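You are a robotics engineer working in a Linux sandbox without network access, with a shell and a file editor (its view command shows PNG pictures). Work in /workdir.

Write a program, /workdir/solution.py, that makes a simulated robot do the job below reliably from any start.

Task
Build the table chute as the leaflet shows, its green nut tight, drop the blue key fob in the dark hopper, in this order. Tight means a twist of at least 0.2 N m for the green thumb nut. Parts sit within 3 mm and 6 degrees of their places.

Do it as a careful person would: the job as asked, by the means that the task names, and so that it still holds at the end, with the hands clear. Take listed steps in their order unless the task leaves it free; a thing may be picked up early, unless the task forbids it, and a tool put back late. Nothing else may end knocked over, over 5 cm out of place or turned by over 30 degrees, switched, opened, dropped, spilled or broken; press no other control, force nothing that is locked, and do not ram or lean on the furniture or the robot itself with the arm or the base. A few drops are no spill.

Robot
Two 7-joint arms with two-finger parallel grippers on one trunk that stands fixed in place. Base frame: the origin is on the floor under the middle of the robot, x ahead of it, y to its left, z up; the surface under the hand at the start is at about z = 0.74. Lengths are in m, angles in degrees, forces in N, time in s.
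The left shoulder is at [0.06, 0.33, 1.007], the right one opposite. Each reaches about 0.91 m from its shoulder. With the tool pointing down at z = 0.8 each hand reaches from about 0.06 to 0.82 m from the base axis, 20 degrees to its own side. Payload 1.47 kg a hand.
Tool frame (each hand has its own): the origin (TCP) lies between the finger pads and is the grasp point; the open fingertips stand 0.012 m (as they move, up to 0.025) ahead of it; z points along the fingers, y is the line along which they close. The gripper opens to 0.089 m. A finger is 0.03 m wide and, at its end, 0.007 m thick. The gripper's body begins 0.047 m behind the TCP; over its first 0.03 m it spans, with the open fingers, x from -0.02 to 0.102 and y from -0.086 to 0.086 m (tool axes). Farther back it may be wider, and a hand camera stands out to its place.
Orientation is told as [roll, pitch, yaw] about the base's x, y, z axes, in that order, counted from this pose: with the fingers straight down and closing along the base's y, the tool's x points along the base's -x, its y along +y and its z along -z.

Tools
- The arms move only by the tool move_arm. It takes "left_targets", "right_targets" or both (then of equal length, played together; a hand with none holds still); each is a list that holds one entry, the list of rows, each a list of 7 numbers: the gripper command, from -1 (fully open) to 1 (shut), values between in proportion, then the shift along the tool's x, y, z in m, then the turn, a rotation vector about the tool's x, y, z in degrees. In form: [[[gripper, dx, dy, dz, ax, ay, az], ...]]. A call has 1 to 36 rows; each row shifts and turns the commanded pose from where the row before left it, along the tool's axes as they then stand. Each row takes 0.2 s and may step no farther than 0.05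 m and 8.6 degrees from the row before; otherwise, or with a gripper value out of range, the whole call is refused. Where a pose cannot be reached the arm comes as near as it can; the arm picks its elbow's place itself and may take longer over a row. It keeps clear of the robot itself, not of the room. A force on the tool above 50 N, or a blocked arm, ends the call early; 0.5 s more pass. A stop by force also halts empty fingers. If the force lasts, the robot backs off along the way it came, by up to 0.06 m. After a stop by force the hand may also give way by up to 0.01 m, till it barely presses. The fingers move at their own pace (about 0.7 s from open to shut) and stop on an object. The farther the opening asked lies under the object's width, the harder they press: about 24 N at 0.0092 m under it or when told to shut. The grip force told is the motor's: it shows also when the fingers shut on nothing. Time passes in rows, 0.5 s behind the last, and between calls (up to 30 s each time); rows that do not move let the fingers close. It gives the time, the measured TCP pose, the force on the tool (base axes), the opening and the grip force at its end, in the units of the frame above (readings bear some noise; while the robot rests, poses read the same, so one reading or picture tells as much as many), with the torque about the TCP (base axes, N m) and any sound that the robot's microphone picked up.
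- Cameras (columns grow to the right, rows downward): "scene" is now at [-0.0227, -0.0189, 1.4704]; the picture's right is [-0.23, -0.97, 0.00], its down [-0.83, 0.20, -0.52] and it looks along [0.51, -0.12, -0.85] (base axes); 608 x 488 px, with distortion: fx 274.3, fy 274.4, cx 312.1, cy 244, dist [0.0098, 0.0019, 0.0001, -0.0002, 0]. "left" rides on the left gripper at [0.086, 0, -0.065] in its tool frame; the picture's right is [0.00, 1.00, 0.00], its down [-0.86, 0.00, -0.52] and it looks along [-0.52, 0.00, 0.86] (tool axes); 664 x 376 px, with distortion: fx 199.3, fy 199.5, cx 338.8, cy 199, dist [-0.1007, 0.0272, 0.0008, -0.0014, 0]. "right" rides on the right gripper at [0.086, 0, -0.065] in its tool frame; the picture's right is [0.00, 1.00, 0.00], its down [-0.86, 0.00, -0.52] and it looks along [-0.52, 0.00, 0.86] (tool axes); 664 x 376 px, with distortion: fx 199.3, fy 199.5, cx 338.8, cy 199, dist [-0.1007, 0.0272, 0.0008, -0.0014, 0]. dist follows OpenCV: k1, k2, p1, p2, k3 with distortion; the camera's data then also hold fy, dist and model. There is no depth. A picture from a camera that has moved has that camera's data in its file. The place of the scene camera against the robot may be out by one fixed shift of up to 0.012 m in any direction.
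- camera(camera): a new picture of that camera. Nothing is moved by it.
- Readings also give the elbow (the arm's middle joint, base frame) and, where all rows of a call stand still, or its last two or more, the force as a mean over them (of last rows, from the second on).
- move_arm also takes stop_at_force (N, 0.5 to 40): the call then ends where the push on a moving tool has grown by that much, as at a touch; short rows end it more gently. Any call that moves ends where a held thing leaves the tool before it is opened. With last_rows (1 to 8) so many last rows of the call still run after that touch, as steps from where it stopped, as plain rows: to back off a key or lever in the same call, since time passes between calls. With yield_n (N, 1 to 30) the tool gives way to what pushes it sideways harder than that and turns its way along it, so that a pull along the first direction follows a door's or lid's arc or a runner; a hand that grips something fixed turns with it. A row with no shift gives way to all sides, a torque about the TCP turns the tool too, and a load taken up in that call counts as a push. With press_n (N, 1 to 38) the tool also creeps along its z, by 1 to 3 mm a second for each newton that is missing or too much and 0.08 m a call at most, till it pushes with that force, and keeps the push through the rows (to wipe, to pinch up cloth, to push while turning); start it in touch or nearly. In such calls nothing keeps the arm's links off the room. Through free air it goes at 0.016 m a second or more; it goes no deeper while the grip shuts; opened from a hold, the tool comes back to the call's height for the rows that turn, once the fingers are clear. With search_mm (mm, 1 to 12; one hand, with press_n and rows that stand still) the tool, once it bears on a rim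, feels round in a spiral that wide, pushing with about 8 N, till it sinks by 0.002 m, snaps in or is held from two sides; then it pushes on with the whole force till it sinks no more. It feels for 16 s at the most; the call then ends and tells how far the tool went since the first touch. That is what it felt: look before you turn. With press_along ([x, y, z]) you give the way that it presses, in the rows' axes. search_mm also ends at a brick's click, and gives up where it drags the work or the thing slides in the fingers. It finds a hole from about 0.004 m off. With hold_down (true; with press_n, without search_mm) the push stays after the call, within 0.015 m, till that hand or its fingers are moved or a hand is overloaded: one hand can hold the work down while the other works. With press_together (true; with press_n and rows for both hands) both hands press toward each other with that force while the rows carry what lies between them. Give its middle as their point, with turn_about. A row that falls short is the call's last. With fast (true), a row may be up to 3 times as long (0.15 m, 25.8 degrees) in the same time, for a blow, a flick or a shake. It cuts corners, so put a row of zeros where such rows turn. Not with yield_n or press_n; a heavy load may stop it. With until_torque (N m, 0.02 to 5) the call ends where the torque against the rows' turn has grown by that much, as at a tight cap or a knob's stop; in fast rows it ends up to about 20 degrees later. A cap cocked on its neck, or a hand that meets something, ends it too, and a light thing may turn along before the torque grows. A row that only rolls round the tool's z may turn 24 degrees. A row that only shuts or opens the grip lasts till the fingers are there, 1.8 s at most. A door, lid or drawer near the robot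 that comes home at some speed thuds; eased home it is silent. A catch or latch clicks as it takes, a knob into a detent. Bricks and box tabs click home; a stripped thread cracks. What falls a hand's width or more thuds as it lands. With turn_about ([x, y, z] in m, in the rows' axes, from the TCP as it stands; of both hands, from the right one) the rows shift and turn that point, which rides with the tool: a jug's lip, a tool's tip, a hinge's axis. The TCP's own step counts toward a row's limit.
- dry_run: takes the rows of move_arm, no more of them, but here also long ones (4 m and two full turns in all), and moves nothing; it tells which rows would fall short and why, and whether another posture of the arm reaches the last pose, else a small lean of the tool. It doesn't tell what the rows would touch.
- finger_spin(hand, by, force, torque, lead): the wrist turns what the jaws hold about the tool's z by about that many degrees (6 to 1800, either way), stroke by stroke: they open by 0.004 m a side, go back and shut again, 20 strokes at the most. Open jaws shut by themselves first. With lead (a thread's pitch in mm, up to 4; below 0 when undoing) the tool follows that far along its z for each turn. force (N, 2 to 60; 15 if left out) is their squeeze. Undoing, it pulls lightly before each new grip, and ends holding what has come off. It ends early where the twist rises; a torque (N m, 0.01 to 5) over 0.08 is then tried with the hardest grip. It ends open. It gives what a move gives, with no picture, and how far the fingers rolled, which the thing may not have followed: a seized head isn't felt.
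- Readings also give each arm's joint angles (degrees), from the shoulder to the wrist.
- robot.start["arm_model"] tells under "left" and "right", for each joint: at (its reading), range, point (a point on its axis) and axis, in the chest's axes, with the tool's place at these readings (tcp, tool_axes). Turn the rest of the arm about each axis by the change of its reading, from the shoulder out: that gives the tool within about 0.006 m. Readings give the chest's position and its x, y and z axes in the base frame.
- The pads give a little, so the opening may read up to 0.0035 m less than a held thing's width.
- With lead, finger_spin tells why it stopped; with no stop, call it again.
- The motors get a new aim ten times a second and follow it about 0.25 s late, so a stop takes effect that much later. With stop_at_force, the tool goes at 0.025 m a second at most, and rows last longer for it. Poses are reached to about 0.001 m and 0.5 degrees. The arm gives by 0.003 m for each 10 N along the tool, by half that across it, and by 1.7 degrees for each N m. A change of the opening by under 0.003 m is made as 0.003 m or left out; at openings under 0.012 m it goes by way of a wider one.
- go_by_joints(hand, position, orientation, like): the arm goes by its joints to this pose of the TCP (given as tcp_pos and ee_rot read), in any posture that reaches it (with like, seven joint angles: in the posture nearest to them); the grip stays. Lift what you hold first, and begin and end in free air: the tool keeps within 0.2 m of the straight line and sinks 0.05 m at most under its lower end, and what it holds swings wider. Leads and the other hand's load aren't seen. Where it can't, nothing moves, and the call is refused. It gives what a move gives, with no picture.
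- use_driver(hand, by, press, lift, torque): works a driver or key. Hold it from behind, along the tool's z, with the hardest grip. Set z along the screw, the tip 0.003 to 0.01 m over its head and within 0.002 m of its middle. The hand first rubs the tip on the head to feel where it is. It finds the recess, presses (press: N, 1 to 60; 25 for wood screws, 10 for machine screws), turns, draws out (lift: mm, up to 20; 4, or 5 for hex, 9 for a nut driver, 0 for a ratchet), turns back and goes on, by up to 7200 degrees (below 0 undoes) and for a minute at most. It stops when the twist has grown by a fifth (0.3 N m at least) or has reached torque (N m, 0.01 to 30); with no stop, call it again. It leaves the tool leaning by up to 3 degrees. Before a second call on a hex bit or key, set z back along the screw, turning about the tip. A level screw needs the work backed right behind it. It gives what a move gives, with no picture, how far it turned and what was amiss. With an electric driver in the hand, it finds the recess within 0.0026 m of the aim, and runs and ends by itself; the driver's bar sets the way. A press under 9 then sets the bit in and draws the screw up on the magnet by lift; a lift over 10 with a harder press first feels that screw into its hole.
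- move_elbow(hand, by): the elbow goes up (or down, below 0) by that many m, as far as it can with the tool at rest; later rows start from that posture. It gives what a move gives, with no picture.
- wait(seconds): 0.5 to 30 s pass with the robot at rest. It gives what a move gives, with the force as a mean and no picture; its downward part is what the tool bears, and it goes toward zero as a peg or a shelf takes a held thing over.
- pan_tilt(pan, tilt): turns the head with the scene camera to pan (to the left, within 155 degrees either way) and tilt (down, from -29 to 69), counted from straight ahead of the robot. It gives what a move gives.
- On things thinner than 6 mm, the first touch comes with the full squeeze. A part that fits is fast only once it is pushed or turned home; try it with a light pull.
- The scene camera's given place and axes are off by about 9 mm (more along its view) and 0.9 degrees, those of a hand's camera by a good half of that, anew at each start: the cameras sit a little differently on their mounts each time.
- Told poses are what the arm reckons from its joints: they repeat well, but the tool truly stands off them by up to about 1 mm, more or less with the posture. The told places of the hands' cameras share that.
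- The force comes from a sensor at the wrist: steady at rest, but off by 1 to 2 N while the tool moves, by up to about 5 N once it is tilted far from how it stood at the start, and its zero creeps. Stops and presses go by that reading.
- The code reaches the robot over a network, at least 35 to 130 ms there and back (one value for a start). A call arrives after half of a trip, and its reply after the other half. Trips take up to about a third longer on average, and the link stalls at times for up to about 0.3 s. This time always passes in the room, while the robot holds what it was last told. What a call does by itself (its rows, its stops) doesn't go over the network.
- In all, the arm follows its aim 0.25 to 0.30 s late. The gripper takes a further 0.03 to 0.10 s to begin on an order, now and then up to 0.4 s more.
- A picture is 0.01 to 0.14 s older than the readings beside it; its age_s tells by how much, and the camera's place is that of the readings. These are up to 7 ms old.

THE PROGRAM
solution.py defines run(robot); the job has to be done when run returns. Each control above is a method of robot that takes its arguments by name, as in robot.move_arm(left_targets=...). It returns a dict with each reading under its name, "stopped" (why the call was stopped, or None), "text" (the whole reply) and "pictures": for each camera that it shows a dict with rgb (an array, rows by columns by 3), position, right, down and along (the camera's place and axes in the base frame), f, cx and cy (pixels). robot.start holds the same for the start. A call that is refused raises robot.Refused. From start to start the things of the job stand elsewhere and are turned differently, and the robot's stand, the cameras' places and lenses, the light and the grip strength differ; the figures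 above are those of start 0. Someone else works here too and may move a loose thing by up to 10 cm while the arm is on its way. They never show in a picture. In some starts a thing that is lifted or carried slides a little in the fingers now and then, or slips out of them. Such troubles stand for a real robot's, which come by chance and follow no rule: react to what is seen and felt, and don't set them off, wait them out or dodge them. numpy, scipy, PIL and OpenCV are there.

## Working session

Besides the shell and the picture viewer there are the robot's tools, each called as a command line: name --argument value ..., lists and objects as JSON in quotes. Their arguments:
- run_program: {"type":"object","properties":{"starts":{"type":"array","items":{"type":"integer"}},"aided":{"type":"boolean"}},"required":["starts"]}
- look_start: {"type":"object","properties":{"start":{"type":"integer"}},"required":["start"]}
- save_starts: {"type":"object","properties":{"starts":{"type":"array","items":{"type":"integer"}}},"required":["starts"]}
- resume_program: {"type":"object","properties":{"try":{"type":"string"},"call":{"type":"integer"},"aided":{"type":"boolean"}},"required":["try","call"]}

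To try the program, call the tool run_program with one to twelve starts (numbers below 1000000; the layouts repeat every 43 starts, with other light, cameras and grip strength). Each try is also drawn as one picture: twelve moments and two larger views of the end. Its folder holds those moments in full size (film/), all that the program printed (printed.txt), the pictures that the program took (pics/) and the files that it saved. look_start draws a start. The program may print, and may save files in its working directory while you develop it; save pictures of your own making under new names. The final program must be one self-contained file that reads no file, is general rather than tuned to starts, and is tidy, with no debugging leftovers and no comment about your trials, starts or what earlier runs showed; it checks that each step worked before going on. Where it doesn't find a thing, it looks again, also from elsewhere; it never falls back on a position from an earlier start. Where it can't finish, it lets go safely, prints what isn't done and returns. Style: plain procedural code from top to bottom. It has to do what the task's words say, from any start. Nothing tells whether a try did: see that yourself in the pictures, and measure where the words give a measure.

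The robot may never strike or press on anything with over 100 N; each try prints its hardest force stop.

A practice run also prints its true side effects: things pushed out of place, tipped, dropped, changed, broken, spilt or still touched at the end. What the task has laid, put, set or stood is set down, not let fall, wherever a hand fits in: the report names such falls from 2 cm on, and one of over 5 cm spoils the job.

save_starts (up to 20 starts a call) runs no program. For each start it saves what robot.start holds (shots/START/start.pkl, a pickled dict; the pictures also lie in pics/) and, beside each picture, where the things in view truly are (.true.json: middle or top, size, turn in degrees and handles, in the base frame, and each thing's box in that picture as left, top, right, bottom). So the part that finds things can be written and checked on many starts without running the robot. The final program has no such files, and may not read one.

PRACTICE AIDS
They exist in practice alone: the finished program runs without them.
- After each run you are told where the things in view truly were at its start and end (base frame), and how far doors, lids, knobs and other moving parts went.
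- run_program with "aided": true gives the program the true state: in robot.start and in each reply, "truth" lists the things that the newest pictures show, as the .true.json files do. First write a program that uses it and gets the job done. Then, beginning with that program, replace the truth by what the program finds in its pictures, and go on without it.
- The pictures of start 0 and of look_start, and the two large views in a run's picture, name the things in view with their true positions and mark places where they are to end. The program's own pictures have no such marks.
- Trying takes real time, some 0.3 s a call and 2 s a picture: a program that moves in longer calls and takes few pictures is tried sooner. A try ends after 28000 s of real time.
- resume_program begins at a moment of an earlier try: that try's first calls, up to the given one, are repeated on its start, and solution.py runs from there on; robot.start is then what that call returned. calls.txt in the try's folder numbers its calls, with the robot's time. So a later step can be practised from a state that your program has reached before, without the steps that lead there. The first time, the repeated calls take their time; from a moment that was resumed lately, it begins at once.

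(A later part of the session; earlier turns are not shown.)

run_program --starts '[0,4,7,9,11,14,17,22,23,30,32,38]' --aided true

```text
start 0: the program ran to its end; ended at 34 s after 27 calls; force stops 0; side effects: none; picture: runs/007_start0/film.png
truly, at the start (base frame, m): short pillar middle [0.64, -0.029, 0.773], turned -172.0 degrees; low slide section middle [0.41, 0.066, 0.774], turned -104.0 degrees; medium pillar middle [0.566, 0.216, 0.797], turned -105.0 degrees; medium slide section middle [0.424, 0.231, 0.777], turned -56.0 degrees; tall pillar middle [0.582, 0.274, 0.818], turned -105.0 degrees; high-walled slide section middle [0.285, 0.005, 0.781], turned -28.0 degrees; dark hopper middle [0.401, -0.534, 0.762], turned 5.0 degrees; green sign middle [0.282, -0.47, 0.763], turned -92.0 degrees; orange dish guard middle [0.289, -0.225, 0.745], turned 165.0 degrees; green thumb nut middle [0.316, -0.61, 0.747], turned -75.0 degrees; blue key fob middle [0.289, -0.327, 0.755], turned -92.0 degrees; dark hopper top [0.403, -0.562, 0.754], turned 5.0 degrees; clear dish middle [0.44, -0.266, 0.772], turned -90.0 degrees; print board middle [0.285, -0.402, 0.751], turned -92.0 degrees
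truly, at the end (base frame, m): short pillar middle [0.64, -0.029, 0.773], turned -172.0 degrees; low slide section middle [0.41, 0.066, 0.774], turned -104.0 degrees; medium pillar middle [0.566, 0.216, 0.797], turned -105.0 degrees; medium slide section middle [0.424, 0.231, 0.777], turned -56.0 degrees; tall pillar middle [0.582, 0.274, 0.818], turned -105.0 degrees; high-walled slide section middle [0.285, 0.005, 0.781], turned -28.0 degrees; dark hopper middle [0.401, -0.534, 0.762], turned 5.0 degrees; green sign middle [0.282, -0.47, 0.763], turned -92.0 degrees; orange dish guard middle [0.289, -0.225, 0.745], turned 165.0 degrees; green thumb nut middle [0.316, -0.61, 0.747], turned -75.0 degrees; blue key fob middle [0.289, -0.327, 0.755], turned -92.0 degrees; dark hopper top [0.403, -0.562, 0.754], turned 5.0 degrees; print board middle [0.285, -0.402, 0.751], turned -92.0 degrees; clear dish middle [0.44, -0.266, 0.772], turned -90.0 degrees; chute leaflet middle [0.744, -0.348, 0.873], turned -88.0 degrees
[ 0.43898643 -0.27000483  0.73999967]
park True 3.4 [ -36.9  -32.2   -6.3  119.2   -3.3   92.8 -132.4]
left 0 True 4.6 moved 0.00 [  30.   -6.   15.  104.    1.   81. -120.] [ 0. -0. -0.  0. -0. -0. -0.] [ 0.1  0.2 -0.3]
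left 1 True 7.0 moved 0.00 [ 40.  23.   4.  68.  -2.  89. -36.] [-0. -0.  1.  0. -0. -0.  0.] [ 0.3 -0.5 -0.4]
left 2 True 9.3 moved 0.00 [26. 24.  5. 67. -2. 89. 36.] [ 1. -0. -1.  0.  1. -0.  0.] [ 0.1  0.8 -0.5]
left 3 True 11.7 moved 0.00 [ 25.  -5.   1. 104.   0.  81. 116.] [ 3.  0. -3. -0. -0.  0.  0.] [ 0.   0.  -0.2]
park True 17.4 [ -36.5  -32.3   -6.6  119.3   -3.4   92.7 -132.2]
right 0 True 19.7 moved 0.00 [  44.  -43.  -37.  125.  -24.   91. -150.] [-1.  0.  0.  0.  0. -0. -0.] [ 0.2  0.1 -0.8]
right 1 True 21.9 moved 0.00 [  7. -10.  -6. 109.  -1.  81. -78.] [ 1.  0. -1.  0. -0. -0.  0.] [0.4 0.  0.1]
right 2 True 24.2 moved 0.00 [-11.   8.  -0.  89.   0.  83.  -6.] [ 1.  0. -1. -0.  0.  0.  0.] [-0.1 -0.4 -0.2]
right 3 True 26.4 moved 0.00 [-13.  -6. -11. 104.  -1.  81.  66.] [-2.  0.  2.  0.  0. -0. -0.] [-0.2 -0.3 -0.1]
[0, 0, 0] [-0.3 -0.2 -0.1 -0.1 -0.  -0.1] 27.4
[0, 0, 0] [-0.3 -0.2 -0.1 -0.1 -0.  -0.1] 28.1
[0.0005, 0, 0] [-0.3 -0.2 -0.1 -0.1 -0.  -0.1] 28.9
[0.0005, 0, 0] [ 0.9 -0.1 -0.1 -0.1 -0.  -0.1] 29.6
[0, 0.001, 0] [ 0.5  0.9 -0.2 -0.  -0.  -0.1] 30.4
[0, 0.001, 0] [ 0.3  1.9  0.1 -0.  -0.  -0.1] 31.2
[-0.001, -0.002, 0] [-0.2 -0.2  0.1 -0.1 -0.  -0.2] 32.0
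[0, 0, -0.04] [ -0.44  -0.47 -39.4   -0.    -0.    -0.1 ] 32.8
[0, 0, 0.04] [-0.3 -0.2 -0.5 -0.  -0.  -0.1] 33.5

start 4: the program ran to its end; ended at 38 s after 27 calls; force stops 0; side effects: none; picture: runs/007_start4/film.png
truly, at the start (base frame, m): short pillar middle [0.453, -0.036, 0.781], turned 99.0 degrees; low slide section middle [0.426, 0.194, 0.774], turned -113.0 degrees; medium pillar middle [0.548, 0.271, 0.797], turned -90.0 degrees; medium slide section middle [0.428, 0.327, 0.777], turned -101.0 degrees; tall pillar middle [0.548, 0.331, 0.818], turned -90.0 degrees; high-walled slide section middle [0.303, 0.25, 0.781], turned 71.0 degrees; dark hopper middle [0.486, -0.366, 0.762], turned -120.0 degrees; green sign middle [0.304, -0.313, 0.763], turned -92.0 degrees; orange dish guard middle [0.321, -0.496, 0.745], turned 97.0 degrees; green thumb nut middle [0.533, -0.543, 0.747], turned -120.0 degrees; blue key fob middle [0.308, -0.17, 0.755], turned -92.0 degrees; dark hopper top [0.462, -0.352, 0.754], turned -120.0 degrees; pillar board middle [0.548, 0.271, 0.751], turned -90.0 degrees; chute leaflet middle [0.735, -0.124, 0.873], turned -100.0 degrees; clear dish middle [0.44, -0.166, 0.772], turned -90.0 degrees; print board middle [0.306, -0.245, 0.751], turned -92.0 degrees
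truly, at the end (base frame, m): short pillar middle [0.453, -0.036, 0.781], turned 99.0 degrees; low slide section middle [0.426, 0.194, 0.774], turned -113.0 degrees; medium pillar middle [0.548, 0.271, 0.797], turned -90.0 degrees; medium slide section middle [0.428, 0.327, 0.777], turned -101.0 degrees; tall pillar middle [0.548, 0.331, 0.818], turned -90.0 degrees; high-walled slide section middle [0.303, 0.25, 0.781], turned 71.0 degrees; dark hopper middle [0.486, -0.366, 0.762], turned -120.0 degrees; green sign middle [0.304, -0.313, 0.763], turned -92.0 degrees; orange dish guard middle [0.321, -0.496, 0.745], turned 97.0 degrees; green thumb nut middle [0.533, -0.543, 0.747], turned -120.0 degrees; blue key fob middle [0.308, -0.17, 0.755], turned -92.0 degrees; dark hopper top [0.462, -0.352, 0.754], turned -120.0 degrees; clear dish middle [0.44, -0.166, 0.772], turned -90.0 degrees; print board middle [0.306, -0.245, 0.751], turned -92.0 degrees
[ 0.43319342 -0.16014327  0.74000043]
park True 3.5 [ -36.5  -32.3   -6.7  119.3   -3.4   92.7 -132.1]
left 0 True 5.8 moved 0.00 [  27.  -20.    6.  118.    2.   82. -132.] [ 1.  0. -0. -0. -0.  0.  0.] [ 0.7 -0.6  0.3]
left 1 True 9.3 moved 0.00 [ 40.   6.  -6.  91.   1.  83. -46.] [-7. -0.  7.  0. -1.  0.  0.] [-0.1  0.4  0.4]
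left 2 True 11.8 moved 0.00 [13. 12.  8. 84. -2. 84. 26.] [ 1.  0. -2. -0.  0.  0. -0.] [0.5 0.3 0.4]
left 3 True 14.3 moved 0.00 [  9. -13.   3. 112.   1.  81. 102.] [ 0. -0. -0. -0. -0.  0.  0.] [-0.8  0.1  0. ]
park True 19.9 [ -37.   -32.3   -6.4  119.4   -3.3   92.6 -132.3]
right 0 True 22.1 moved 0.00 [  28.  -34.  -14.  128.   -8.   85. -148.] [ 0. -0. -0.  0. -0. -0.  0.] [-0.1  0.5 -0.6]
right 1 True 24.8 moved 0.00 [ 18.  -8.  -2. 107.  -0.  81. -64.] [-1.  0.  1. -0.  0.  0. -0.] [ 0.5 -0.6  0.2]
right 2 True 27.2 moved 0.00 [ 5.  5. -4. 93.  0. 83.  6.] [ 3.  0. -3. -0.  1.  0. -0.] [ 0.6 -0.3  0.1]
right 3 True 29.7 moved 0.00 [ -4. -13.  -6. 112.  -1.  81.  80.] [-1.  0.  1. -0.  0.  0. -0.] [-0.1 -0.2  0. ]
[0, 0, 0] [-0.2 -0.3 -0.  -0.1  0.  -0.1] 30.8
[0, 0, 0] [-0.2 -0.3 -0.  -0.1  0.  -0.1] 31.7
[0.0005, 0, 0] [-0.2 -0.3 -0.  -0.1  0.  -0.1] 32.6
[0.0005, 0, 0] [ 0.8 -0.4 -0.2 -0.1  0.  -0.1] 33.5
[0, 0.001, 0] [ 0.7  1.  -0.1 -0.1  0.1 -0.1] 34.4
[0, 0.001, 0] [ 0.7  2.   0.  -0.1  0.  -0.1] 35.3
[-0.001, -0.002, 0] [-0.4 -0.4  0.1 -0.1  0.  -0.1] 36.2
[0, 0, -0.04] [-1.00e-01 -3.00e-02 -3.94e+01 -1.00e-01  0.00e+00 -1.00e-01] 37.1
[0, 0, 0.04] [-0.1  0.5 -1.2 -0.1  0.1 -0.1] 38.0

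start 7: the program ran to its end; ended at 48 s after 27 calls; force stops 0; side effects: none; picture: runs/007_start7/film.png
truly, at the start (base frame, m): short pillar middle [0.51, -0.216, 0.781], turned 82.0 degrees; low slide section middle [0.401, -0.117, 0.774], turned -65.0 degrees; medium pillar middle [0.511, 0.037, 0.797], turned -92.0 degrees; medium slide section middle [0.271, -0.013, 0.777], turned -62.0 degrees; tall pillar middle [0.513, 0.097, 0.818], turned -92.0 degrees; high-walled slide section middle [0.695, -0.145, 0.781], turned 0.0 degrees; dark hopper middle [0.502, -0.672, 0.762], turned -106.0 degrees; green sign middle [0.331, -0.663, 0.763], turned -77.0 degrees; orange dish guard middle [0.39, -0.813, 0.745], turned 127.0 degrees; green thumb nut middle [0.595, -0.811, 0.747], turned 117.0 degrees; blue key fob middle [0.3, -0.523, 0.755], turned -77.0 degrees; dark hopper top [0.475, -0.664, 0.754], turned -106.0 degrees; clear dish middle [0.282, -0.383, 0.764], turned -179.0 degrees; print board middle [0.316, -0.597, 0.751], turned -77.0 degrees; pillar board middle [0.511, 0.037, 0.751], turned -92.0 degrees
truly, at the end (base frame, m): short pillar middle [0.51, -0.216, 0.781], turned 82.0 degrees; low slide section middle [0.401, -0.117, 0.774], turned -65.0 degrees; medium pillar middle [0.511, 0.037, 0.797], turned -92.0 degrees; medium slide section middle [0.271, -0.013, 0.777], turned -62.0 degrees; tall pillar middle [0.513, 0.097, 0.818], turned -92.0 degrees; high-walled slide section middle [0.695, -0.145, 0.781], turned 0.0 degrees; dark hopper middle [0.502, -0.672, 0.762], turned -106.0 degrees; green sign middle [0.331, -0.663, 0.763], turned -77.0 degrees; orange dish guard middle [0.39, -0.813, 0.745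], turned 127.0 degrees; green thumb nut middle [0.595, -0.811, 0.747], turned 117.0 degrees; blue key fob middle [0.3, -0.523, 0.755], turned -77.0 degrees; dark hopper top [0.475, -0.664, 0.754], turned -106.0 degrees; print board middle [0.316, -0.597, 0.751], turned -77.0 degrees; chute leaflet middle [0.728, -0.554, 0.873], turned -93.0 degrees
[ 0.4383346  -0.45387548  0.74000005]
park True 6.8 [ -36.3  -32.3   -6.8  119.2   -3.4   92.7 -132.1]
left 0 True 8.3 moved 0.00 [  57.   27.    2.   62.   -1.   91. -106.] [-2.  0.  2. -0. -1. -0.  0.] [-0.1 -0.4 -0.6]
left 1 True 10.6 moved 0.10 [ 49.  42.   1.  38.  -1. 100. -30.] [ 1.  0. -3. -1.  2.  1. -1.] [0.2 0.2 0.3]
left 2 True 13.0 moved 0.08 [38. 37.  5. 47. -3. 97. 46.] [ 2. -0. -4.  0.  2. -0. -1.] [0.1 0.7 0.3]
left 3 True 15.6 moved 0.00 [ 40.  17.   4.  76.  -1.  86. 134.] [ 2. -0. -3.  0.  1. -0. -1.] [ 0.1 -0.6  0.3]
park True 21.7 [ -36.4  -32.3   -6.6  119.3   -3.5   92.8 -132. ]
right 0 True 28.1 moved 0.00 [-59. -16.  17. 114.   5.  81. 152.] [-1. -0.  1. -0.  0.  0. -0.] [-0.  -0.   0.1]
right 1 True 33.9 moved 0.00 [ -15.   -4.   -7.  102.   -0.   81. -102.] [-8.  0.  8. -0.  1.  0. -0.] [0.1 0.5 0. ]
right 2 True 36.3 moved 0.00 [-29.  23.   0.  69.  -0.  89. -24.] [ 0.  0. -0. -0.  0.  0. -0.] [ 0.   0.1 -0.7]
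right 3 True 38.6 moved 0.00 [-35.  16.  -9.  78.   2.  86.  46.] [ 2. -0. -2.  0.  1. -0. -0.] [-0.4 -0.  -0.4]
[0, 0, 0] [-0.2 -0.3  0.1 -0.1  0.1 -0.1] 39.4
[0, 0, 0] [-0.2 -0.3  0.1 -0.1  0.1 -0.1] 40.3
[0.0005, 0, 0] [-0.2 -0.3  0.  -0.1  0.1 -0.1] 41.1
[0.0005, 0, 0] [ 1.2  -0.81 -0.   -0.1   0.1  -0.1 ] 41.9
[0, 0.001, 0] [ 0.7  0.2 -0.  -0.1  0.1 -0.1] 42.7
[0, 0.001, 0] [ 1.21  1.59 -0.   -0.1   0.1  -0.1 ] 43.6
[-0.001, -0.002, 0] [-0.2 -0.4  0.1 -0.1  0.1 -0.2] 44.4
[0, 0, -0.04] [ -0.67  -0.47 -39.3   -0.1    0.1   -0.2 ] 46.0
[0, 0, 0.04] [ 0.4 -0.3 -0.9 -0.1  0.1 -0.1] 47.6

start 9: the program ran to its end; ended at 43 s after 27 calls; force stops 0; side effects: none; picture: runs/007_start9/film.png
truly, at the start (base frame, m): short pillar middle [0.497, 0.283, 0.773], turned 87.0 degrees; low slide section middle [0.66, 0.132, 0.774], turned -77.0 degrees; medium pillar middle [0.765, 0.281, 0.797], turned -98.0 degrees; medium slide section middle [0.615, 0.258, 0.777], turned -88.0 degrees; tall pillar middle [0.774, 0.34, 0.818], turned -98.0 degrees; high-walled slide section middle [0.774, 0.102, 0.781], turned -17.0 degrees; dark hopper middle [0.719, -0.335, 0.762], turned -50.0 degrees; green sign middle [0.495, -0.445, 0.763], turned -84.0 degrees; orange dish guard middle [0.556, -0.38, 0.748], turned -89.0 degrees; green thumb nut middle [0.742, -0.504, 0.747], turned 172.0 degrees; blue key fob middle [0.48, -0.303, 0.755], turned -84.0 degrees; dark hopper top [0.697, -0.353, 0.754], turned -50.0 degrees
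truly, at the end (base frame, m): short pillar middle [0.497, 0.283, 0.773], turned 87.0 degrees; low slide section middle [0.66, 0.132, 0.774], turned -77.0 degrees; medium pillar middle [0.765, 0.281, 0.797], turned -98.0 degrees; medium slide section middle [0.615, 0.258, 0.777], turned -88.0 degrees; tall pillar middle [0.774, 0.34, 0.818], turned -98.0 degrees; high-walled slide section middle [0.774, 0.102, 0.781], turned -17.0 degrees; dark hopper middle [0.719, -0.335, 0.762], turned -50.0 degrees; green sign middle [0.495, -0.445, 0.763], turned -84.0 degrees; orange dish guard middle [0.556, -0.38, 0.748], turned -89.0 degrees; green thumb nut middle [0.742, -0.504, 0.747], turned 172.0 degrees; blue key fob middle [0.48, -0.303, 0.755], turned -84.0 degrees; dark hopper top [0.697, -0.353, 0.754], turned -50.0 degrees; chute leaflet middle [0.935, -0.357, 0.873], turned -84.0 degrees; print board middle [0.488, -0.378, 0.751], turned -84.0 degrees
[ 0.63341636 -0.20713062  0.7399998 ]
park True 3.4 [ -36.6  -32.1   -6.6  119.1   -3.3   93.  -132.4]
left 0 True 9.8 moved 0.00 [  29.   20.   -2.   73.    1.   87. -138.] [-2.  0.  2. -1. -1.  0.  0.] [ 0.5 -0.6 -0.4]
left 1 True 12.4 moved 0.08 [ 26.  40.  -0.  42.   0.  98. -54.] [ 1.  0. -3. -0.  2.  0. -1.] [ 0.4 -0.1 -0.6]
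left 2 True 14.9 moved 0.12 [14. 35.  4. 49. -2. 96. 22.] [ 0.  0. -1. -1.  1.  0. -0.] [ 0.2  0.4 -0.1]
left 3 True 17.4 moved 0.00 [ 15.  34.  -3.  51.   2.  95. 102.] [ 1.  0. -2. -0.  1.  0. -0.] [-0.   0.3  0.2]
park True 23.0 [ -36.5  -32.5   -6.5  119.4   -3.5   92.7 -132.3]
right 0 True 25.4 moved 0.00 [ -14.    6.   15.   92.   -2.   83. -164.] [ 1.  0. -1. -0.  0.  0. -0.] [-0.3 -1.1 -0.3]
right 1 True 28.2 moved 0.00 [  8.  37.  -2.  47.   1.  97. -74.] [-2. -0.  4.  0. -2.  0.  1.] [-0.8 -1.2 -0.2]
right 2 True 31.5 moved 0.08 [ 0. 37. -4. 47.  2. 97.  2.] [-0.  0.  0. -0.  0.  0. -0.] [ 0.2  0.1 -0.2]
right 3 True 33.9 moved 0.00 [-12.  33.  -0.  52.   0.  94.  78.] [ 1.  0. -1. -0.  1.  0. -0.] [-0.1 -0.3  0.6]
[0, 0, 0] [-0.3 -0.2  0.3 -0.  -0.  -0.2] 34.9
[0, 0, 0] [-0.3 -0.2  0.2 -0.  -0.  -0.2] 35.8
[0.0005, 0, 0] [-0.3 -0.2  0.2 -0.  -0.  -0.2] 36.7
[0.0005, 0, 0] [ 0.6 -0.2  0.4 -0.  -0.  -0.2] 37.6
[0, 0.001, 0] [ 0.3  0.9  0.2 -0.  -0.  -0.2] 38.4
[0, 0.001, 0] [ 0.3  1.9  0.7 -0.  -0.  -0.2] 39.3
[-0.001, -0.002, 0] [-0.7 -0.3  0.4 -0.  -0.  -0.2] 40.2
[0, 0, -0.04] [ -0.67   0.23 -39.7    0.1   -0.    -0.2 ] 41.3
[0, 0, 0.04] [-0.7 -0.2  0.6 -0.1 -0.  -0.2] 42.5

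start 11: the program ran to its end; ended at 34 s after 27 calls; force stops 0; side effects: none; picture: runs/007_start11/film.png
truly, at the start (base frame, m): short pillar middle [0.726, 0.399, 0.75], turned -80.0 degrees; low slide section middle [0.57, 0.264, 0.774], turned -84.0 degrees; medium pillar middle [0.663, 0.356, 0.797], turned -88.0 degrees; medium slide section middle [0.336, 0.309, 0.777], turned -64.0 degrees; tall pillar middle [0.66, 0.416, 0.818], turned -88.0 degrees; high-walled slide section middle [0.346, 0.482, 0.781], turned 108.0 degrees; dark hopper middle [0.573, -0.226, 0.762], turned 171.0 degrees; green sign middle [0.323, -0.293, 0.763], turned -104.0 degrees; orange dish guard middle [0.391, -0.251, 0.748], turned -60.0 degrees; green thumb nut middle [0.481, -0.308, 0.747], turned -6.0 degrees; blue key fob middle [0.358, -0.154, 0.755], turned -104.0 degrees; dark hopper top [0.577, -0.199, 0.754], turned 171.0 degrees; print board middle [0.339, -0.227, 0.751], turned -104.0 degrees; clear dish middle [0.355, 0.133, 0.769], turned 179.0 degrees
truly, at the end (base frame, m): short pillar middle [0.726, 0.399, 0.75], turned -80.0 degrees; low slide section middle [0.57, 0.264, 0.774], turned -84.0 degrees; medium pillar middle [0.663, 0.356, 0.797], turned -88.0 degrees; medium slide section middle [0.336, 0.309, 0.777], turned -64.0 degrees; tall pillar middle [0.66, 0.416, 0.818], turned -88.0 degrees; high-walled slide section middle [0.346, 0.482, 0.781], turned 108.0 degrees; dark hopper middle [0.573, -0.226, 0.762], turned 171.0 degrees; green sign middle [0.323, -0.293, 0.763], turned -104.0 degrees; orange dish guard middle [0.391, -0.251, 0.748], turned -60.0 degrees; green thumb nut middle [0.481, -0.308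, 0.747], turned -6.0 degrees; blue key fob middle [0.358, -0.154, 0.755], turned -104.0 degrees; dark hopper top [0.577, -0.199, 0.754], turned 171.0 degrees; print board middle [0.339, -0.227, 0.751], turned -104.0 degrees; chute leaflet middle [0.79, -0.152, 0.873], turned -102.0 degrees
[ 0.48548408 -0.06712139  0.73999954]
park True 3.5 [ -36.8  -32.4   -6.4  119.3   -3.4   92.6 -132.4]
left 0 True 5.1 moved 0.00 [  19.  -19.   -0.  118.   -0.   81. -146.] [ 0. -0. -0.  0.  0. -0. -0.] [0.3 0.5 0. ]
left 1 True 7.7 moved 0.00 [ 27.   7.  -5.  90.   1.  83. -58.] [-5.  0.  6. -0. -1.  0.  0.] [ 0.3  0.2 -0.3]
left 2 True 9.9 moved 0.00 [ 9. 18. -0. 76.  0. 87. 14.] [ 0.  0. -0. -0.  0.  0.  0.] [0.6 0.3 0.1]
left 3 True 12.3 moved 0.00 [  6.  -5.  -6. 103.  -0.  81.  90.] [ 2. -0. -2.  0. -0. -0.  0.] [ 0.   0.1 -0.4]
park True 17.5 [ -36.5  -32.3   -6.6  119.2   -3.4   92.9 -132.2]
right 0 True 19.4 moved 0.00 [  21.  -18.    1.  117.    0.   81. -144.] [ 0. -0. -0.  0. -0. -0.  0.] [-0.5  1.   0.1]
right 1 True 22.0 moved 0.00 [ 25.   8.  -1.  89.   0.  83. -56.] [-6.  0.  7. -0. -1.  0.  1.] [ 0.2  0.1 -0.4]
right 2 True 24.3 moved 0.00 [ 9. 18.  2. 75. -1. 87. 16.] [ 1.  0. -2. -0.  1.  0. -0.] [-0.2 -0.4 -0.3]
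right 3 True 26.7 moved 0.00 [  8.  -5.  -6. 103.  -0.  81.  92.] [ 2. -0. -2.  0. -0. -0.  0.] [-0.4 -0.1 -0.1]
[0, 0, 0] [-0.2 -0.4 -0.1  0.  -0.  -0.2] 27.5
[0, 0, 0] [-0.2 -0.3  0.   0.  -0.  -0.2] 28.3
[0.0005, 0, 0] [-0.2 -0.3 -0.1  0.  -0.  -0.2] 29.1
[0.0005, 0, 0] [ 1.2 -0.7  0.2  0.  -0.  -0.2] 30.0
[0, 0.001, 0] [ 1.1  0.4 -0.   0.  -0.  -0.2] 30.8
[0, 0.001, 0] [ 1.31  1.5   0.09  0.   -0.   -0.2 ] 31.6
[-0.001, -0.002, 0] [-0.2 -0.4  0.   0.  -0.  -0.2] 32.4
[0, 0, -0.04] [ -0.3   -0.74 -39.2    0.    -0.    -0.2 ] 33.2
[0, 0, 0.04] [ 0.1 -0.  -0.6  0.  -0.  -0.2] 34.0

start 14: the program ran to its end; ended at 38 s after 27 calls; force stops 0; side effects: none; picture: runs/007_start14/film.png
truly, at the start (base frame, m): short pillar middle [0.905, 0.316, 0.773], turned -125.0 degrees; low slide section middle [0.683, 0.239, 0.774], turned -92.0 degrees; medium pillar middle [0.699, 0.425, 0.797], turned -103.0 degrees; medium slide section middle [0.498, 0.413, 0.777], turned -74.0 degrees; tall pillar middle [0.712, 0.484, 0.818], turned -103.0 degrees; high-walled slide section middle [0.512, 0.268, 0.781], turned -44.0 degrees; dark hopper middle [0.646, -0.295, 0.762], turned -11.0 degrees; green sign middle [0.469, -0.248, 0.763], turned -97.0 degrees; orange dish guard middle [0.771, -0.275, 0.745], turned -143.0 degrees; green thumb nut middle [0.686, -0.443, 0.747], turned -28.0 degrees; blue key fob middle [0.487, -0.106, 0.755], turned -97.0 degrees; dark hopper top [0.64, -0.322, 0.754], turned -11.0 degrees; print board middle [0.478, -0.181, 0.751], turned -97.0 degrees
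truly, at the end (base frame, m): short pillar middle [0.905, 0.316, 0.773], turned -125.0 degrees; low slide section middle [0.683, 0.239, 0.774], turned -92.0 degrees; medium pillar middle [0.699, 0.425, 0.797], turned -103.0 degrees; medium slide section middle [0.498, 0.413, 0.777], turned -74.0 degrees; tall pillar middle [0.712, 0.484, 0.818], turned -103.0 degrees; high-walled slide section middle [0.512, 0.268, 0.781], turned -44.0 degrees; dark hopper middle [0.646, -0.295, 0.762], turned -11.0 degrees; green sign middle [0.469, -0.248, 0.763], turned -97.0 degrees; orange dish guard middle [0.771, -0.275, 0.745], turned -143.0 degrees; green thumb nut middle [0.686, -0.443, 0.747], turned -28.0 degrees; blue key fob middle [0.487, -0.106, 0.755], turned -97.0 degrees; dark hopper top [0.64, -0.322, 0.754], turned -11.0 degrees; clear dish middle [0.643, -0.063, 0.773], turned -90.0 degrees; print board middle [0.478, -0.181, 0.751], turned -97.0 degrees; chute leaflet middle [0.953, -0.133, 0.873], turned -87.0 degrees
[ 0.63843706 -0.06717439  0.73999986]
park True 3.4 [ -36.6  -32.3   -6.7  119.3   -3.3   92.8 -132.3]
left 0 True 5.4 moved 0.00 [   3.   10.   12.   86.   -2.   84. -150.] [-1.  0.  1.  0.  0. -0.  0.] [ 0.3  0.6 -0.4]
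left 1 True 8.1 moved 0.02 [ 15.  43.   5.  35.  -3. 101. -62.] [ 1. -0. -2.  0.  1.  0. -0.] [-0.3 -0.1  0.2]
left 2 True 10.4 moved 0.08 [  7.  42.   0.  39.  -0. 100.  12.] [ 1.  1. -3. -1.  2.  1. -1.] [0.2 0.2 0. ]
left 3 True 13.0 moved 0.00 [-1. 31.  1. 57. -1. 93. 90.] [ 0. -0. -1.  0.  1.  0. -0.] [-0.6 -0.2 -0.1]
park True 18.3 [ -36.9  -32.4   -6.4  119.4   -3.3   92.6 -132.5]
right 0 True 20.8 moved 0.00 [   3.   11.   14.   85.   -3.   84. -148.] [-1.  0.  1. -0. -0.  0.  0.] [ 0.4 -1.3 -0.3]
right 1 True 23.4 moved 0.04 [ 17.  35.   1.  49.  -1.  96. -62.] [-1. -0.  1.  0. -1. -0.  0.] [ 0.7 -1.4 -0.6]
right 2 True 26.6 moved 0.08 [  6.  43.   5.  36.  -3. 101.  14.] [ 1.  0. -2. -1.  1.  0. -1.] [0.3 0.2 0.9]
right 3 True 29.1 moved 0.00 [-1. 31.  3. 57. -2. 93. 92.] [ 1. -0. -2.  0.  1. -0. -0.] [-0.5  0.1  0. ]
[0, 0, 0] [ 0.  -0.2  0.  -0.  -0.  -0.1] 30.0
[0, 0, 0] [ 0.  -0.2  0.  -0.  -0.  -0.1] 30.8
[0.0005, 0, 0] [ 0.  -0.2  0.  -0.  -0.  -0.1] 31.7
[0.0005, 0, 0] [ 0.9 -0.4  0.1 -0.  -0.  -0.1] 32.5
[0, 0.001, 0] [ 1.   0.7 -0.2 -0.  -0.  -0.1] 33.3
[0, 0.001, 0] [ 1.1  1.8 -0.4  0.1 -0.  -0.1] 34.2
[-0.001, -0.002, 0] [-0.3 -0.5 -0.1 -0.  -0.  -0.1] 35.0
[0, 0, -0.04] [ -0.37  -0.6  -40.6    0.1   -0.    -0.1 ] 36.1
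[0, 0, 0.04] [-0.5 -0.9 -1.5 -0.  -0.  -0.1] 37.7

start 17: the program ran to its end; ended at 35 s after 27 calls; force stops 0; side effects: none; picture: runs/007_start17/film.png
truly, at the start (base frame, m): short pillar middle [0.414, 0.143, 0.773], turned 35.0 degrees; low slide section middle [0.51, 0.157, 0.774], turned -67.0 degrees; medium pillar middle [0.676, 0.289, 0.797], turned -103.0 degrees; medium slide section middle [0.54, 0.355, 0.777], turned -59.0 degrees; tall pillar middle [0.689, 0.347, 0.818], turned -103.0 degrees; high-walled slide section middle [0.419, 0.322, 0.781], turned -134.0 degrees; dark hopper middle [0.667, -0.396, 0.762], turned 67.0 degrees; green sign middle [0.419, -0.427, 0.763], turned -92.0 degrees; orange dish guard middle [0.651, -0.19, 0.752], turned -125.0 degrees; green thumb nut middle [0.51, -0.434, 0.747], turned 67.0 degrees; blue key fob middle [0.424, -0.284, 0.755], turned -92.0 degrees; dark hopper top [0.693, -0.407, 0.754], turned 67.0 degrees; clear dish middle [0.442, -0.024, 0.768], turned 123.0 degrees; print board middle [0.421, -0.359, 0.751], turned -92.0 degrees
truly, at the end (base frame, m): short pillar middle [0.414, 0.143, 0.773], turned 35.0 degrees; low slide section middle [0.51, 0.157, 0.774], turned -67.0 degrees; medium pillar middle [0.676, 0.289, 0.797], turned -103.0 degrees; medium slide section middle [0.54, 0.355, 0.777], turned -59.0 degrees; tall pillar middle [0.689, 0.347, 0.818], turned -103.0 degrees; high-walled slide section middle [0.419, 0.322, 0.781], turned -134.0 degrees; dark hopper middle [0.667, -0.396, 0.762], turned 67.0 degrees; green sign middle [0.419, -0.427, 0.763], turned -92.0 degrees; orange dish guard middle [0.651, -0.19, 0.752], turned -125.0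 degrees; green thumb nut middle [0.51, -0.434, 0.747], turned 67.0 degrees; blue key fob middle [0.424, -0.284, 0.755], turned -92.0 degrees; dark hopper top [0.693, -0.407, 0.754], turned 67.0 degrees; print board middle [0.421, -0.359, 0.751], turned -92.0 degrees
[ 0.58797038 -0.16628902  0.73999993]
park True 3.5 [ -36.4  -32.1   -6.7  119.1   -3.5   92.9 -132.4]
left 0 True 5.1 moved 0.00 [  12.    7.   15.   90.   -2.   83. -138.] [ 0.  0. -0. -0.  0.  0.  0.] [-0.1  0.2 -0.4]
left 1 True 7.6 moved 0.02 [ 27.  38.  -2.  44.   1.  98. -54.] [-1. -0.  2.  1. -1. -0.  0.] [-0.4 -0.2 -0.3]
left 2 True 9.9 moved 0.06 [15. 37.  0. 46. -0. 97. 20.] [ 0. -0. -0.  0.  0. -0.  0.] [-0.1 -0.2 -0.4]
left 3 True 12.4 moved 0.00 [  9.  19.   1.  74.  -0.  87. 100.] [ 2. -0. -2.  0.  1. -0. -0.] [-0.2 -0.  -0.4]
park True 17.8 [ -36.8  -32.3   -6.4  119.3   -3.4   92.7 -132.5]
right 0 True 19.4 moved 0.00 [   7.   -3.   -2.  102.   -0.   81. -160.] [-3.  0.  3. -0.  0.  0.  0.] [-0.1  1.7  0. ]
right 1 True 22.1 moved 0.00 [  8.  24.   4.  67.  -2.  89. -68.] [ 0.  0. -0. -0.  0.  0.  0.] [ 0.4 -0.5  0.4]
right 2 True 24.4 moved 0.02 [ -0.  45.   2.  33.  -1. 102.   6.] [ 2.  1. -5. -1.  3.  1. -1.] [ 0.3 -0.9  0. ]
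right 3 True 26.8 moved 0.00 [-12.  18.   4.  75.  -1.  87.  82.] [ 3. -0. -3. -0.  1.  0. -0.] [-0.3  0.3  0.1]
[0, 0, 0] [ 0.1 -0.   0.3 -0.   0.1 -0.2] 27.6
[0, 0, 0] [ 0.   0.   0.3 -0.   0.1 -0.2] 28.4
[0.0005, 0, 0] [ 1.1 -0.1 -0.  -0.   0.1 -0.2] 29.3
[0.0005, 0, 0] [ 1.2 -0.1  0.1 -0.   0.1 -0.2] 30.1
[0, 0.001, 0] [ 1.2  0.9  0.4 -0.   0.1 -0.2] 30.9
[0, 0.001, 0] [ 1.31  1.8   0.1  -0.    0.1  -0.2 ] 31.7
[-0.001, -0.002, 0] [ 0.  -0.1  0.5 -0.   0.1 -0.2] 32.5
[0, 0, -0.04] [  0.33  -0.   -39.4   -0.    -0.    -0.2 ] 33.3
[0, 0, 0.04] [ 0.09 -1.   -1.4  -0.    0.1  -0.2 ] 34.9

start 22: the program ran to its end; ended at 34 s after 27 calls; force stops 0; side effects: none; picture: runs/007_start22/film.png
truly, at the start (base frame, m): short pillar middle [0.502, 0.217, 0.773], turned -127.0 degrees; low slide section middle [0.526, 0.128, 0.774], turned -92.0 degrees; medium pillar middle [0.656, 0.192, 0.797], turned -67.0 degrees; medium slide section middle [0.412, 0.126, 0.777], turned -85.0 degrees; tall pillar middle [0.633, 0.248, 0.818], turned -67.0 degrees; high-walled slide section middle [0.422, 0.242, 0.781], turned -178.0 degrees; dark hopper middle [0.585, -0.409, 0.762], turned 90.0 degrees; green sign middle [0.373, -0.416, 0.763], turned -104.0 degrees; orange dish guard middle [0.313, -0.106, 0.737], turned -92.0 degrees; green thumb nut middle [0.523, -0.582, 0.747], turned 100.0 degrees; blue key fob middle [0.406, -0.277, 0.755], turned -104.0 degrees; dark hopper top [0.613, -0.409, 0.754], turned 90.0 degrees; clear dish middle [0.54, -0.216, 0.772], turned -90.0 degrees; print board middle [0.389, -0.35, 0.751], turned -104.0 degrees
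truly, at the end (base frame, m): short pillar middle [0.502, 0.217, 0.773], turned -127.0 degrees; low slide section middle [0.526, 0.128, 0.774], turned -92.0 degrees; medium pillar middle [0.656, 0.192, 0.797], turned -67.0 degrees; medium slide section middle [0.412, 0.126, 0.777], turned -85.0 degrees; tall pillar middle [0.633, 0.248, 0.818], turned -67.0 degrees; high-walled slide section middle [0.422, 0.242, 0.781], turned -178.0 degrees; dark hopper middle [0.585, -0.409, 0.762], turned 90.0 degrees; green sign middle [0.373, -0.416, 0.763], turned -104.0 degrees; orange dish guard middle [0.313, -0.106, 0.737], turned -92.0 degrees; green thumb nut middle [0.523, -0.582, 0.747], turned 100.0 degrees; blue key fob middle [0.406, -0.277, 0.755], turned -104.0 degrees; dark hopper top [0.613, -0.409, 0.754], turned 90.0 degrees; print board middle [0.389, -0.35, 0.751], turned -104.0 degrees; clear dish middle [0.54, -0.216, 0.772], turned -90.0 degrees; chute leaflet middle [0.869, -0.262, 0.873], turned -92.0 degrees
[ 0.53930595 -0.22022004  0.74000002]
park True 3.4 [ -36.8  -32.5   -6.5  119.4   -3.4   92.6 -132.3]
left 0 True 4.9 moved 0.00 [  11.    4.   24.   94.   -2.   82. -130.] [ 2. -0. -2.  0.  0. -0. -0.] [-0.  -0.1 -0.7]
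left 1 True 7.3 moved 0.00 [ 33.  40.   2.  41.  -1.  99. -46.] [-1. -0.  2.  0. -2. -0.  1.] [-0.1  0.4 -0.3]
left 2 True 9.5 moved 0.02 [ 21.  43.  -1.  36.   0. 101.  26.] [ 0.  1. -1. -1.  1.  1. -0.] [-0.   0.3  0.5]
left 3 True 11.9 moved 0.00 [ 19.  11.  -3.  85.   1.  84. 106.] [ 2.  0. -2.  0.  0. -0. -0.] [-0.1 -0.4 -0.2]
park True 17.4 [ -36.4  -32.4   -6.6  119.4   -3.4   92.6 -132.1]
right 0 True 19.9 moved 0.00 [  54.  -20.  -47.  111.  -15.   83. -154.] [-2.  1.  1.  0.  1. -0. -1.] [ 0.5  0.1 -0.2]
right 1 True 22.2 moved 0.00 [  8.  11.  -2.  85.   0.  84. -74.] [-0.  0.  0. -0. -0. -0.  0.] [ 0.8  0.2 -0.2]
right 2 True 24.5 moved 0.00 [-4. 31. -2. 55.  1. 93.  0.] [ 1.  0. -2. -0.  1.  0. -0.] [-0.3 -0.9 -0.3]
right 3 True 26.8 moved 0.00 [-11.  10.  -5.  86.   1.  84.  74.] [ 2. -0. -2.  0.  0. -0. -0.] [-0.1  0.   0.7]
[0, 0, 0] [ 0.   0.2  1.   0.   0.1 -0.2] 27.6
[0, 0, 0] [ 0.   0.1  1.1 -0.1  0.1 -0.2] 28.3
[0.0005, 0, 0] [ 0.   0.1  1.1 -0.1  0.1 -0.2] 29.1
[0.0005, 0, 0] [ 1.1  0.1  1.1  0.   0.1 -0.2] 29.9
[0, 0.001, 0] [ 1.   1.2  0.9  0.   0.1 -0.2] 30.6
[0, 0.001, 0] [ 0.6   2.3   0.89  0.    0.1  -0.2 ] 31.4
[-0.001, -0.002, 0] [-0.2 -0.1  1.1 -0.1  0.1 -0.2] 32.1
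[0, 0, -0.04] [  0.    -0.23 -37.8   -0.1    0.1   -0.2 ] 32.9
[0, 0, 0.04] [ 0.2 -0.2  0.5  0.   0.1 -0.2] 34.4

start 23: the program ran to its end; ended at 36 s after 27 calls; force stops 0; side effects: none; picture: runs/007_start23/film.png
truly, at the start (base frame, m): short pillar middle [0.721, -0.03, 0.773], turned 48.0 degrees; low slide section middle [0.384, 0.177, 0.774], turned -61.0 degrees; medium pillar middle [0.734, 0.313, 0.797], turned -98.0 degrees; medium slide section middle [0.575, 0.287, 0.777], turned -94.0 degrees; tall pillar middle [0.742, 0.373, 0.818], turned -98.0 degrees; high-walled slide section middle [0.397, -0.078, 0.781], turned 70.0 degrees; dark hopper middle [0.627, -0.358, 0.762], turned -97.0 degrees; green sign middle [0.435, -0.447, 0.763], turned -75.0 degrees; orange dish guard middle [0.592, -0.005, 0.753], turned 4.0 degrees; green thumb nut middle [0.613, -0.448, 0.747], turned -143.0 degrees; blue key fob middle [0.398, -0.309, 0.755], turned -75.0 degrees; dark hopper top [0.599, -0.355, 0.754], turned -97.0 degrees
truly, at the end (base frame, m): short pillar middle [0.721, -0.03, 0.773], turned 48.0 degrees; low slide section middle [0.384, 0.177, 0.774], turned -61.0 degrees; medium pillar middle [0.734, 0.313, 0.797], turned -98.0 degrees; medium slide section middle [0.575, 0.287, 0.777], turned -94.0 degrees; tall pillar middle [0.742, 0.373, 0.818], turned -98.0 degrees; high-walled slide section middle [0.397, -0.078, 0.781], turned 70.0 degrees; dark hopper middle [0.627, -0.358, 0.762], turned -97.0 degrees; green sign middle [0.435, -0.447, 0.763], turned -75.0 degrees; orange dish guard middle [0.592, -0.005, 0.753], turned 4.0 degrees; green thumb nut middle [0.613, -0.448, 0.747], turned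 -143.0 degrees; blue key fob middle [0.398, -0.309, 0.755], turned -75.0 degrees; dark hopper top [0.599, -0.355, 0.754], turned -97.0 degrees; print board middle [0.417, -0.381, 0.751], turned -75.0 degrees; clear dish middle [0.54, -0.166, 0.772], turned -90.0 degrees
[ 0.53595231 -0.16313223  0.73999991]
park True 3.5 [ -36.6  -32.3   -6.5  119.3   -3.5   92.7 -132.1]
left 0 True 5.2 moved 0.00 [   1.   -3.   26.  102.    1.   81. -138.] [ 3.  0. -3. -0. -0.  0.  0.] [ 0.2  0.2 -0.1]
left 1 True 7.8 moved 0.00 [ 27.  28.   4.  61.  -2.  91. -50.] [-2.  0.  3.  0. -2. -0.  1.] [-0.   0.1  0. ]
left 2 True 10.2 moved 0.00 [ 17.  41.   0.  39.  -0. 100.  22.] [ 1.  0. -3. -0.  2. -0. -1.] [ 0.3  0.8 -0.5]
left 3 True 12.5 moved 0.00 [ 15.   7.  -5.  90.   1.  83. 100.] [ 4. -0. -5.  0.  0. -0. -0.] [-0.5 -0.2 -0.5]
park True 17.9 [ -36.5  -32.2   -6.6  119.2   -3.4   92.9 -132.2]
right 0 True 20.1 moved 0.00 [  33.  -14.  -23.  112.   -6.   81. -154.] [-1.  0.  1.  0.  0. -0. -0.] [ 0.1  0.2 -0.1]
right 1 True 22.6 moved 0.00 [ 15.  12.  -3.  84.   1.  84. -68.] [ 1. -0. -1.  0. -0. -0.  0.] [-0.2 -0.2 -0.1]
right 2 True 24.9 moved 0.00 [ 0. 30.  1. 58. -0. 92.  6.] [-0.  0.  0. -1. -0.  0.  0.] [ 0.  -0.8  0.5]
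right 3 True 27.2 moved 0.00 [-2.  7. -8. 90.  1. 83. 80.] [ 4. -0. -4.  0.  0. -0. -0.] [-0.5 -0.2 -0.2]
[0, 0, 0] [-0.1 -0.1 -0.  -0.  -0.1  0. ] 28.0
[0, 0, 0] [-0.1 -0.1 -0.1 -0.  -0.1  0. ] 28.8
[0.0005, 0, 0] [-0.2 -0.1 -0.1 -0.  -0.1  0. ] 29.6
[0.0005, 0, 0] [ 1.2 -0.1 -0.4 -0.  -0.1  0.1] 30.3
[0, 0.001, 0] [ 0.9  0.8 -0.5 -0.  -0.1  0. ] 31.1
[0, 0.001, 0] [ 0.7  1.9 -0.3 -0.  -0.1  0. ] 31.9
[-0.001, -0.002, 0] [-0.3 -0.3 -0.  -0.  -0.1  0. ] 32.6
[0, 0, -0.04] [  0.04  -0.17 -39.6   -0.    -0.1    0.  ] 34.2
[0, 0, 0.04] [ 0.2 -0.1 -1.3 -0.  -0.1  0. ] 35.7

start 30: the program ran to its end; ended at 40 s after 27 calls; force stops 0; side effects: none; picture: runs/007_start30/film.png
truly, at the start (base frame, m): short pillar middle [0.408, 0.282, 0.773], turned 123.0 degrees; low slide section middle [0.508, 0.241, 0.774], turned -80.0 degrees; medium pillar middle [0.735, 0.375, 0.797], turned -78.0 degrees; medium slide section middle [0.487, 0.386, 0.777], turned -105.0 degrees; tall pillar middle [0.722, 0.434, 0.818], turned -78.0 degrees; high-walled slide section middle [0.748, 0.207, 0.781], turned -144.0 degrees; dark hopper middle [0.579, -0.429, 0.762], turned -175.0 degrees; green sign middle [0.445, -0.332, 0.763], turned -87.0 degrees; orange dish guard middle [0.452, -0.423, 0.745], turned 13.0 degrees; green thumb nut middle [0.684, -0.393, 0.747], turned -94.0 degrees; blue key fob middle [0.437, -0.189, 0.755], turned -87.0 degrees; dark hopper top [0.577, -0.401, 0.754], turned -175.0 degrees
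truly, at the end (base frame, m): short pillar middle [0.408, 0.282, 0.773], turned 123.0 degrees; low slide section middle [0.508, 0.241, 0.774], turned -80.0 degrees; medium pillar middle [0.735, 0.375, 0.797], turned -78.0 degrees; medium slide section middle [0.487, 0.386, 0.777], turned -105.0 degrees; tall pillar middle [0.722, 0.434, 0.818], turned -78.0 degrees; high-walled slide section middle [0.748, 0.207, 0.781], turned -144.0 degrees; dark hopper middle [0.579, -0.429, 0.762], turned -175.0 degrees; green sign middle [0.445, -0.332, 0.763], turned -87.0 degrees; orange dish guard middle [0.452, -0.423, 0.745], turned 13.0 degrees; green thumb nut middle [0.684, -0.393, 0.747], turned -94.0 degrees; blue key fob middle [0.437, -0.189, 0.755], turned -87.0 degrees; dark hopper top [0.577, -0.401, 0.754], turned -175.0 degrees; print board middle [0.441, -0.264, 0.751], turned -87.0 degrees; chute leaflet middle [0.92, -0.139, 0.873], turned -86.0 degrees
[ 0.57706823 -0.09473114  0.73999983]
park True 3.5 [ -36.7  -32.3   -6.5  119.2   -3.4   92.9 -132.3]
left 0 True 9.8 moved 0.00 [  58.   -1.  -40.   99.   -1.   81. -146.] [-30.   0.  30.   0.   0.   0.  -0.] [-0.2  0.2 -0.1]
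left 1 True 12.4 moved 0.00 [ 21.  30.   2.  58.  -1.  92. -58.] [ 0.  0. -0. -1. -0.  1.  0.] [ 0.6  0.2 -0.2]
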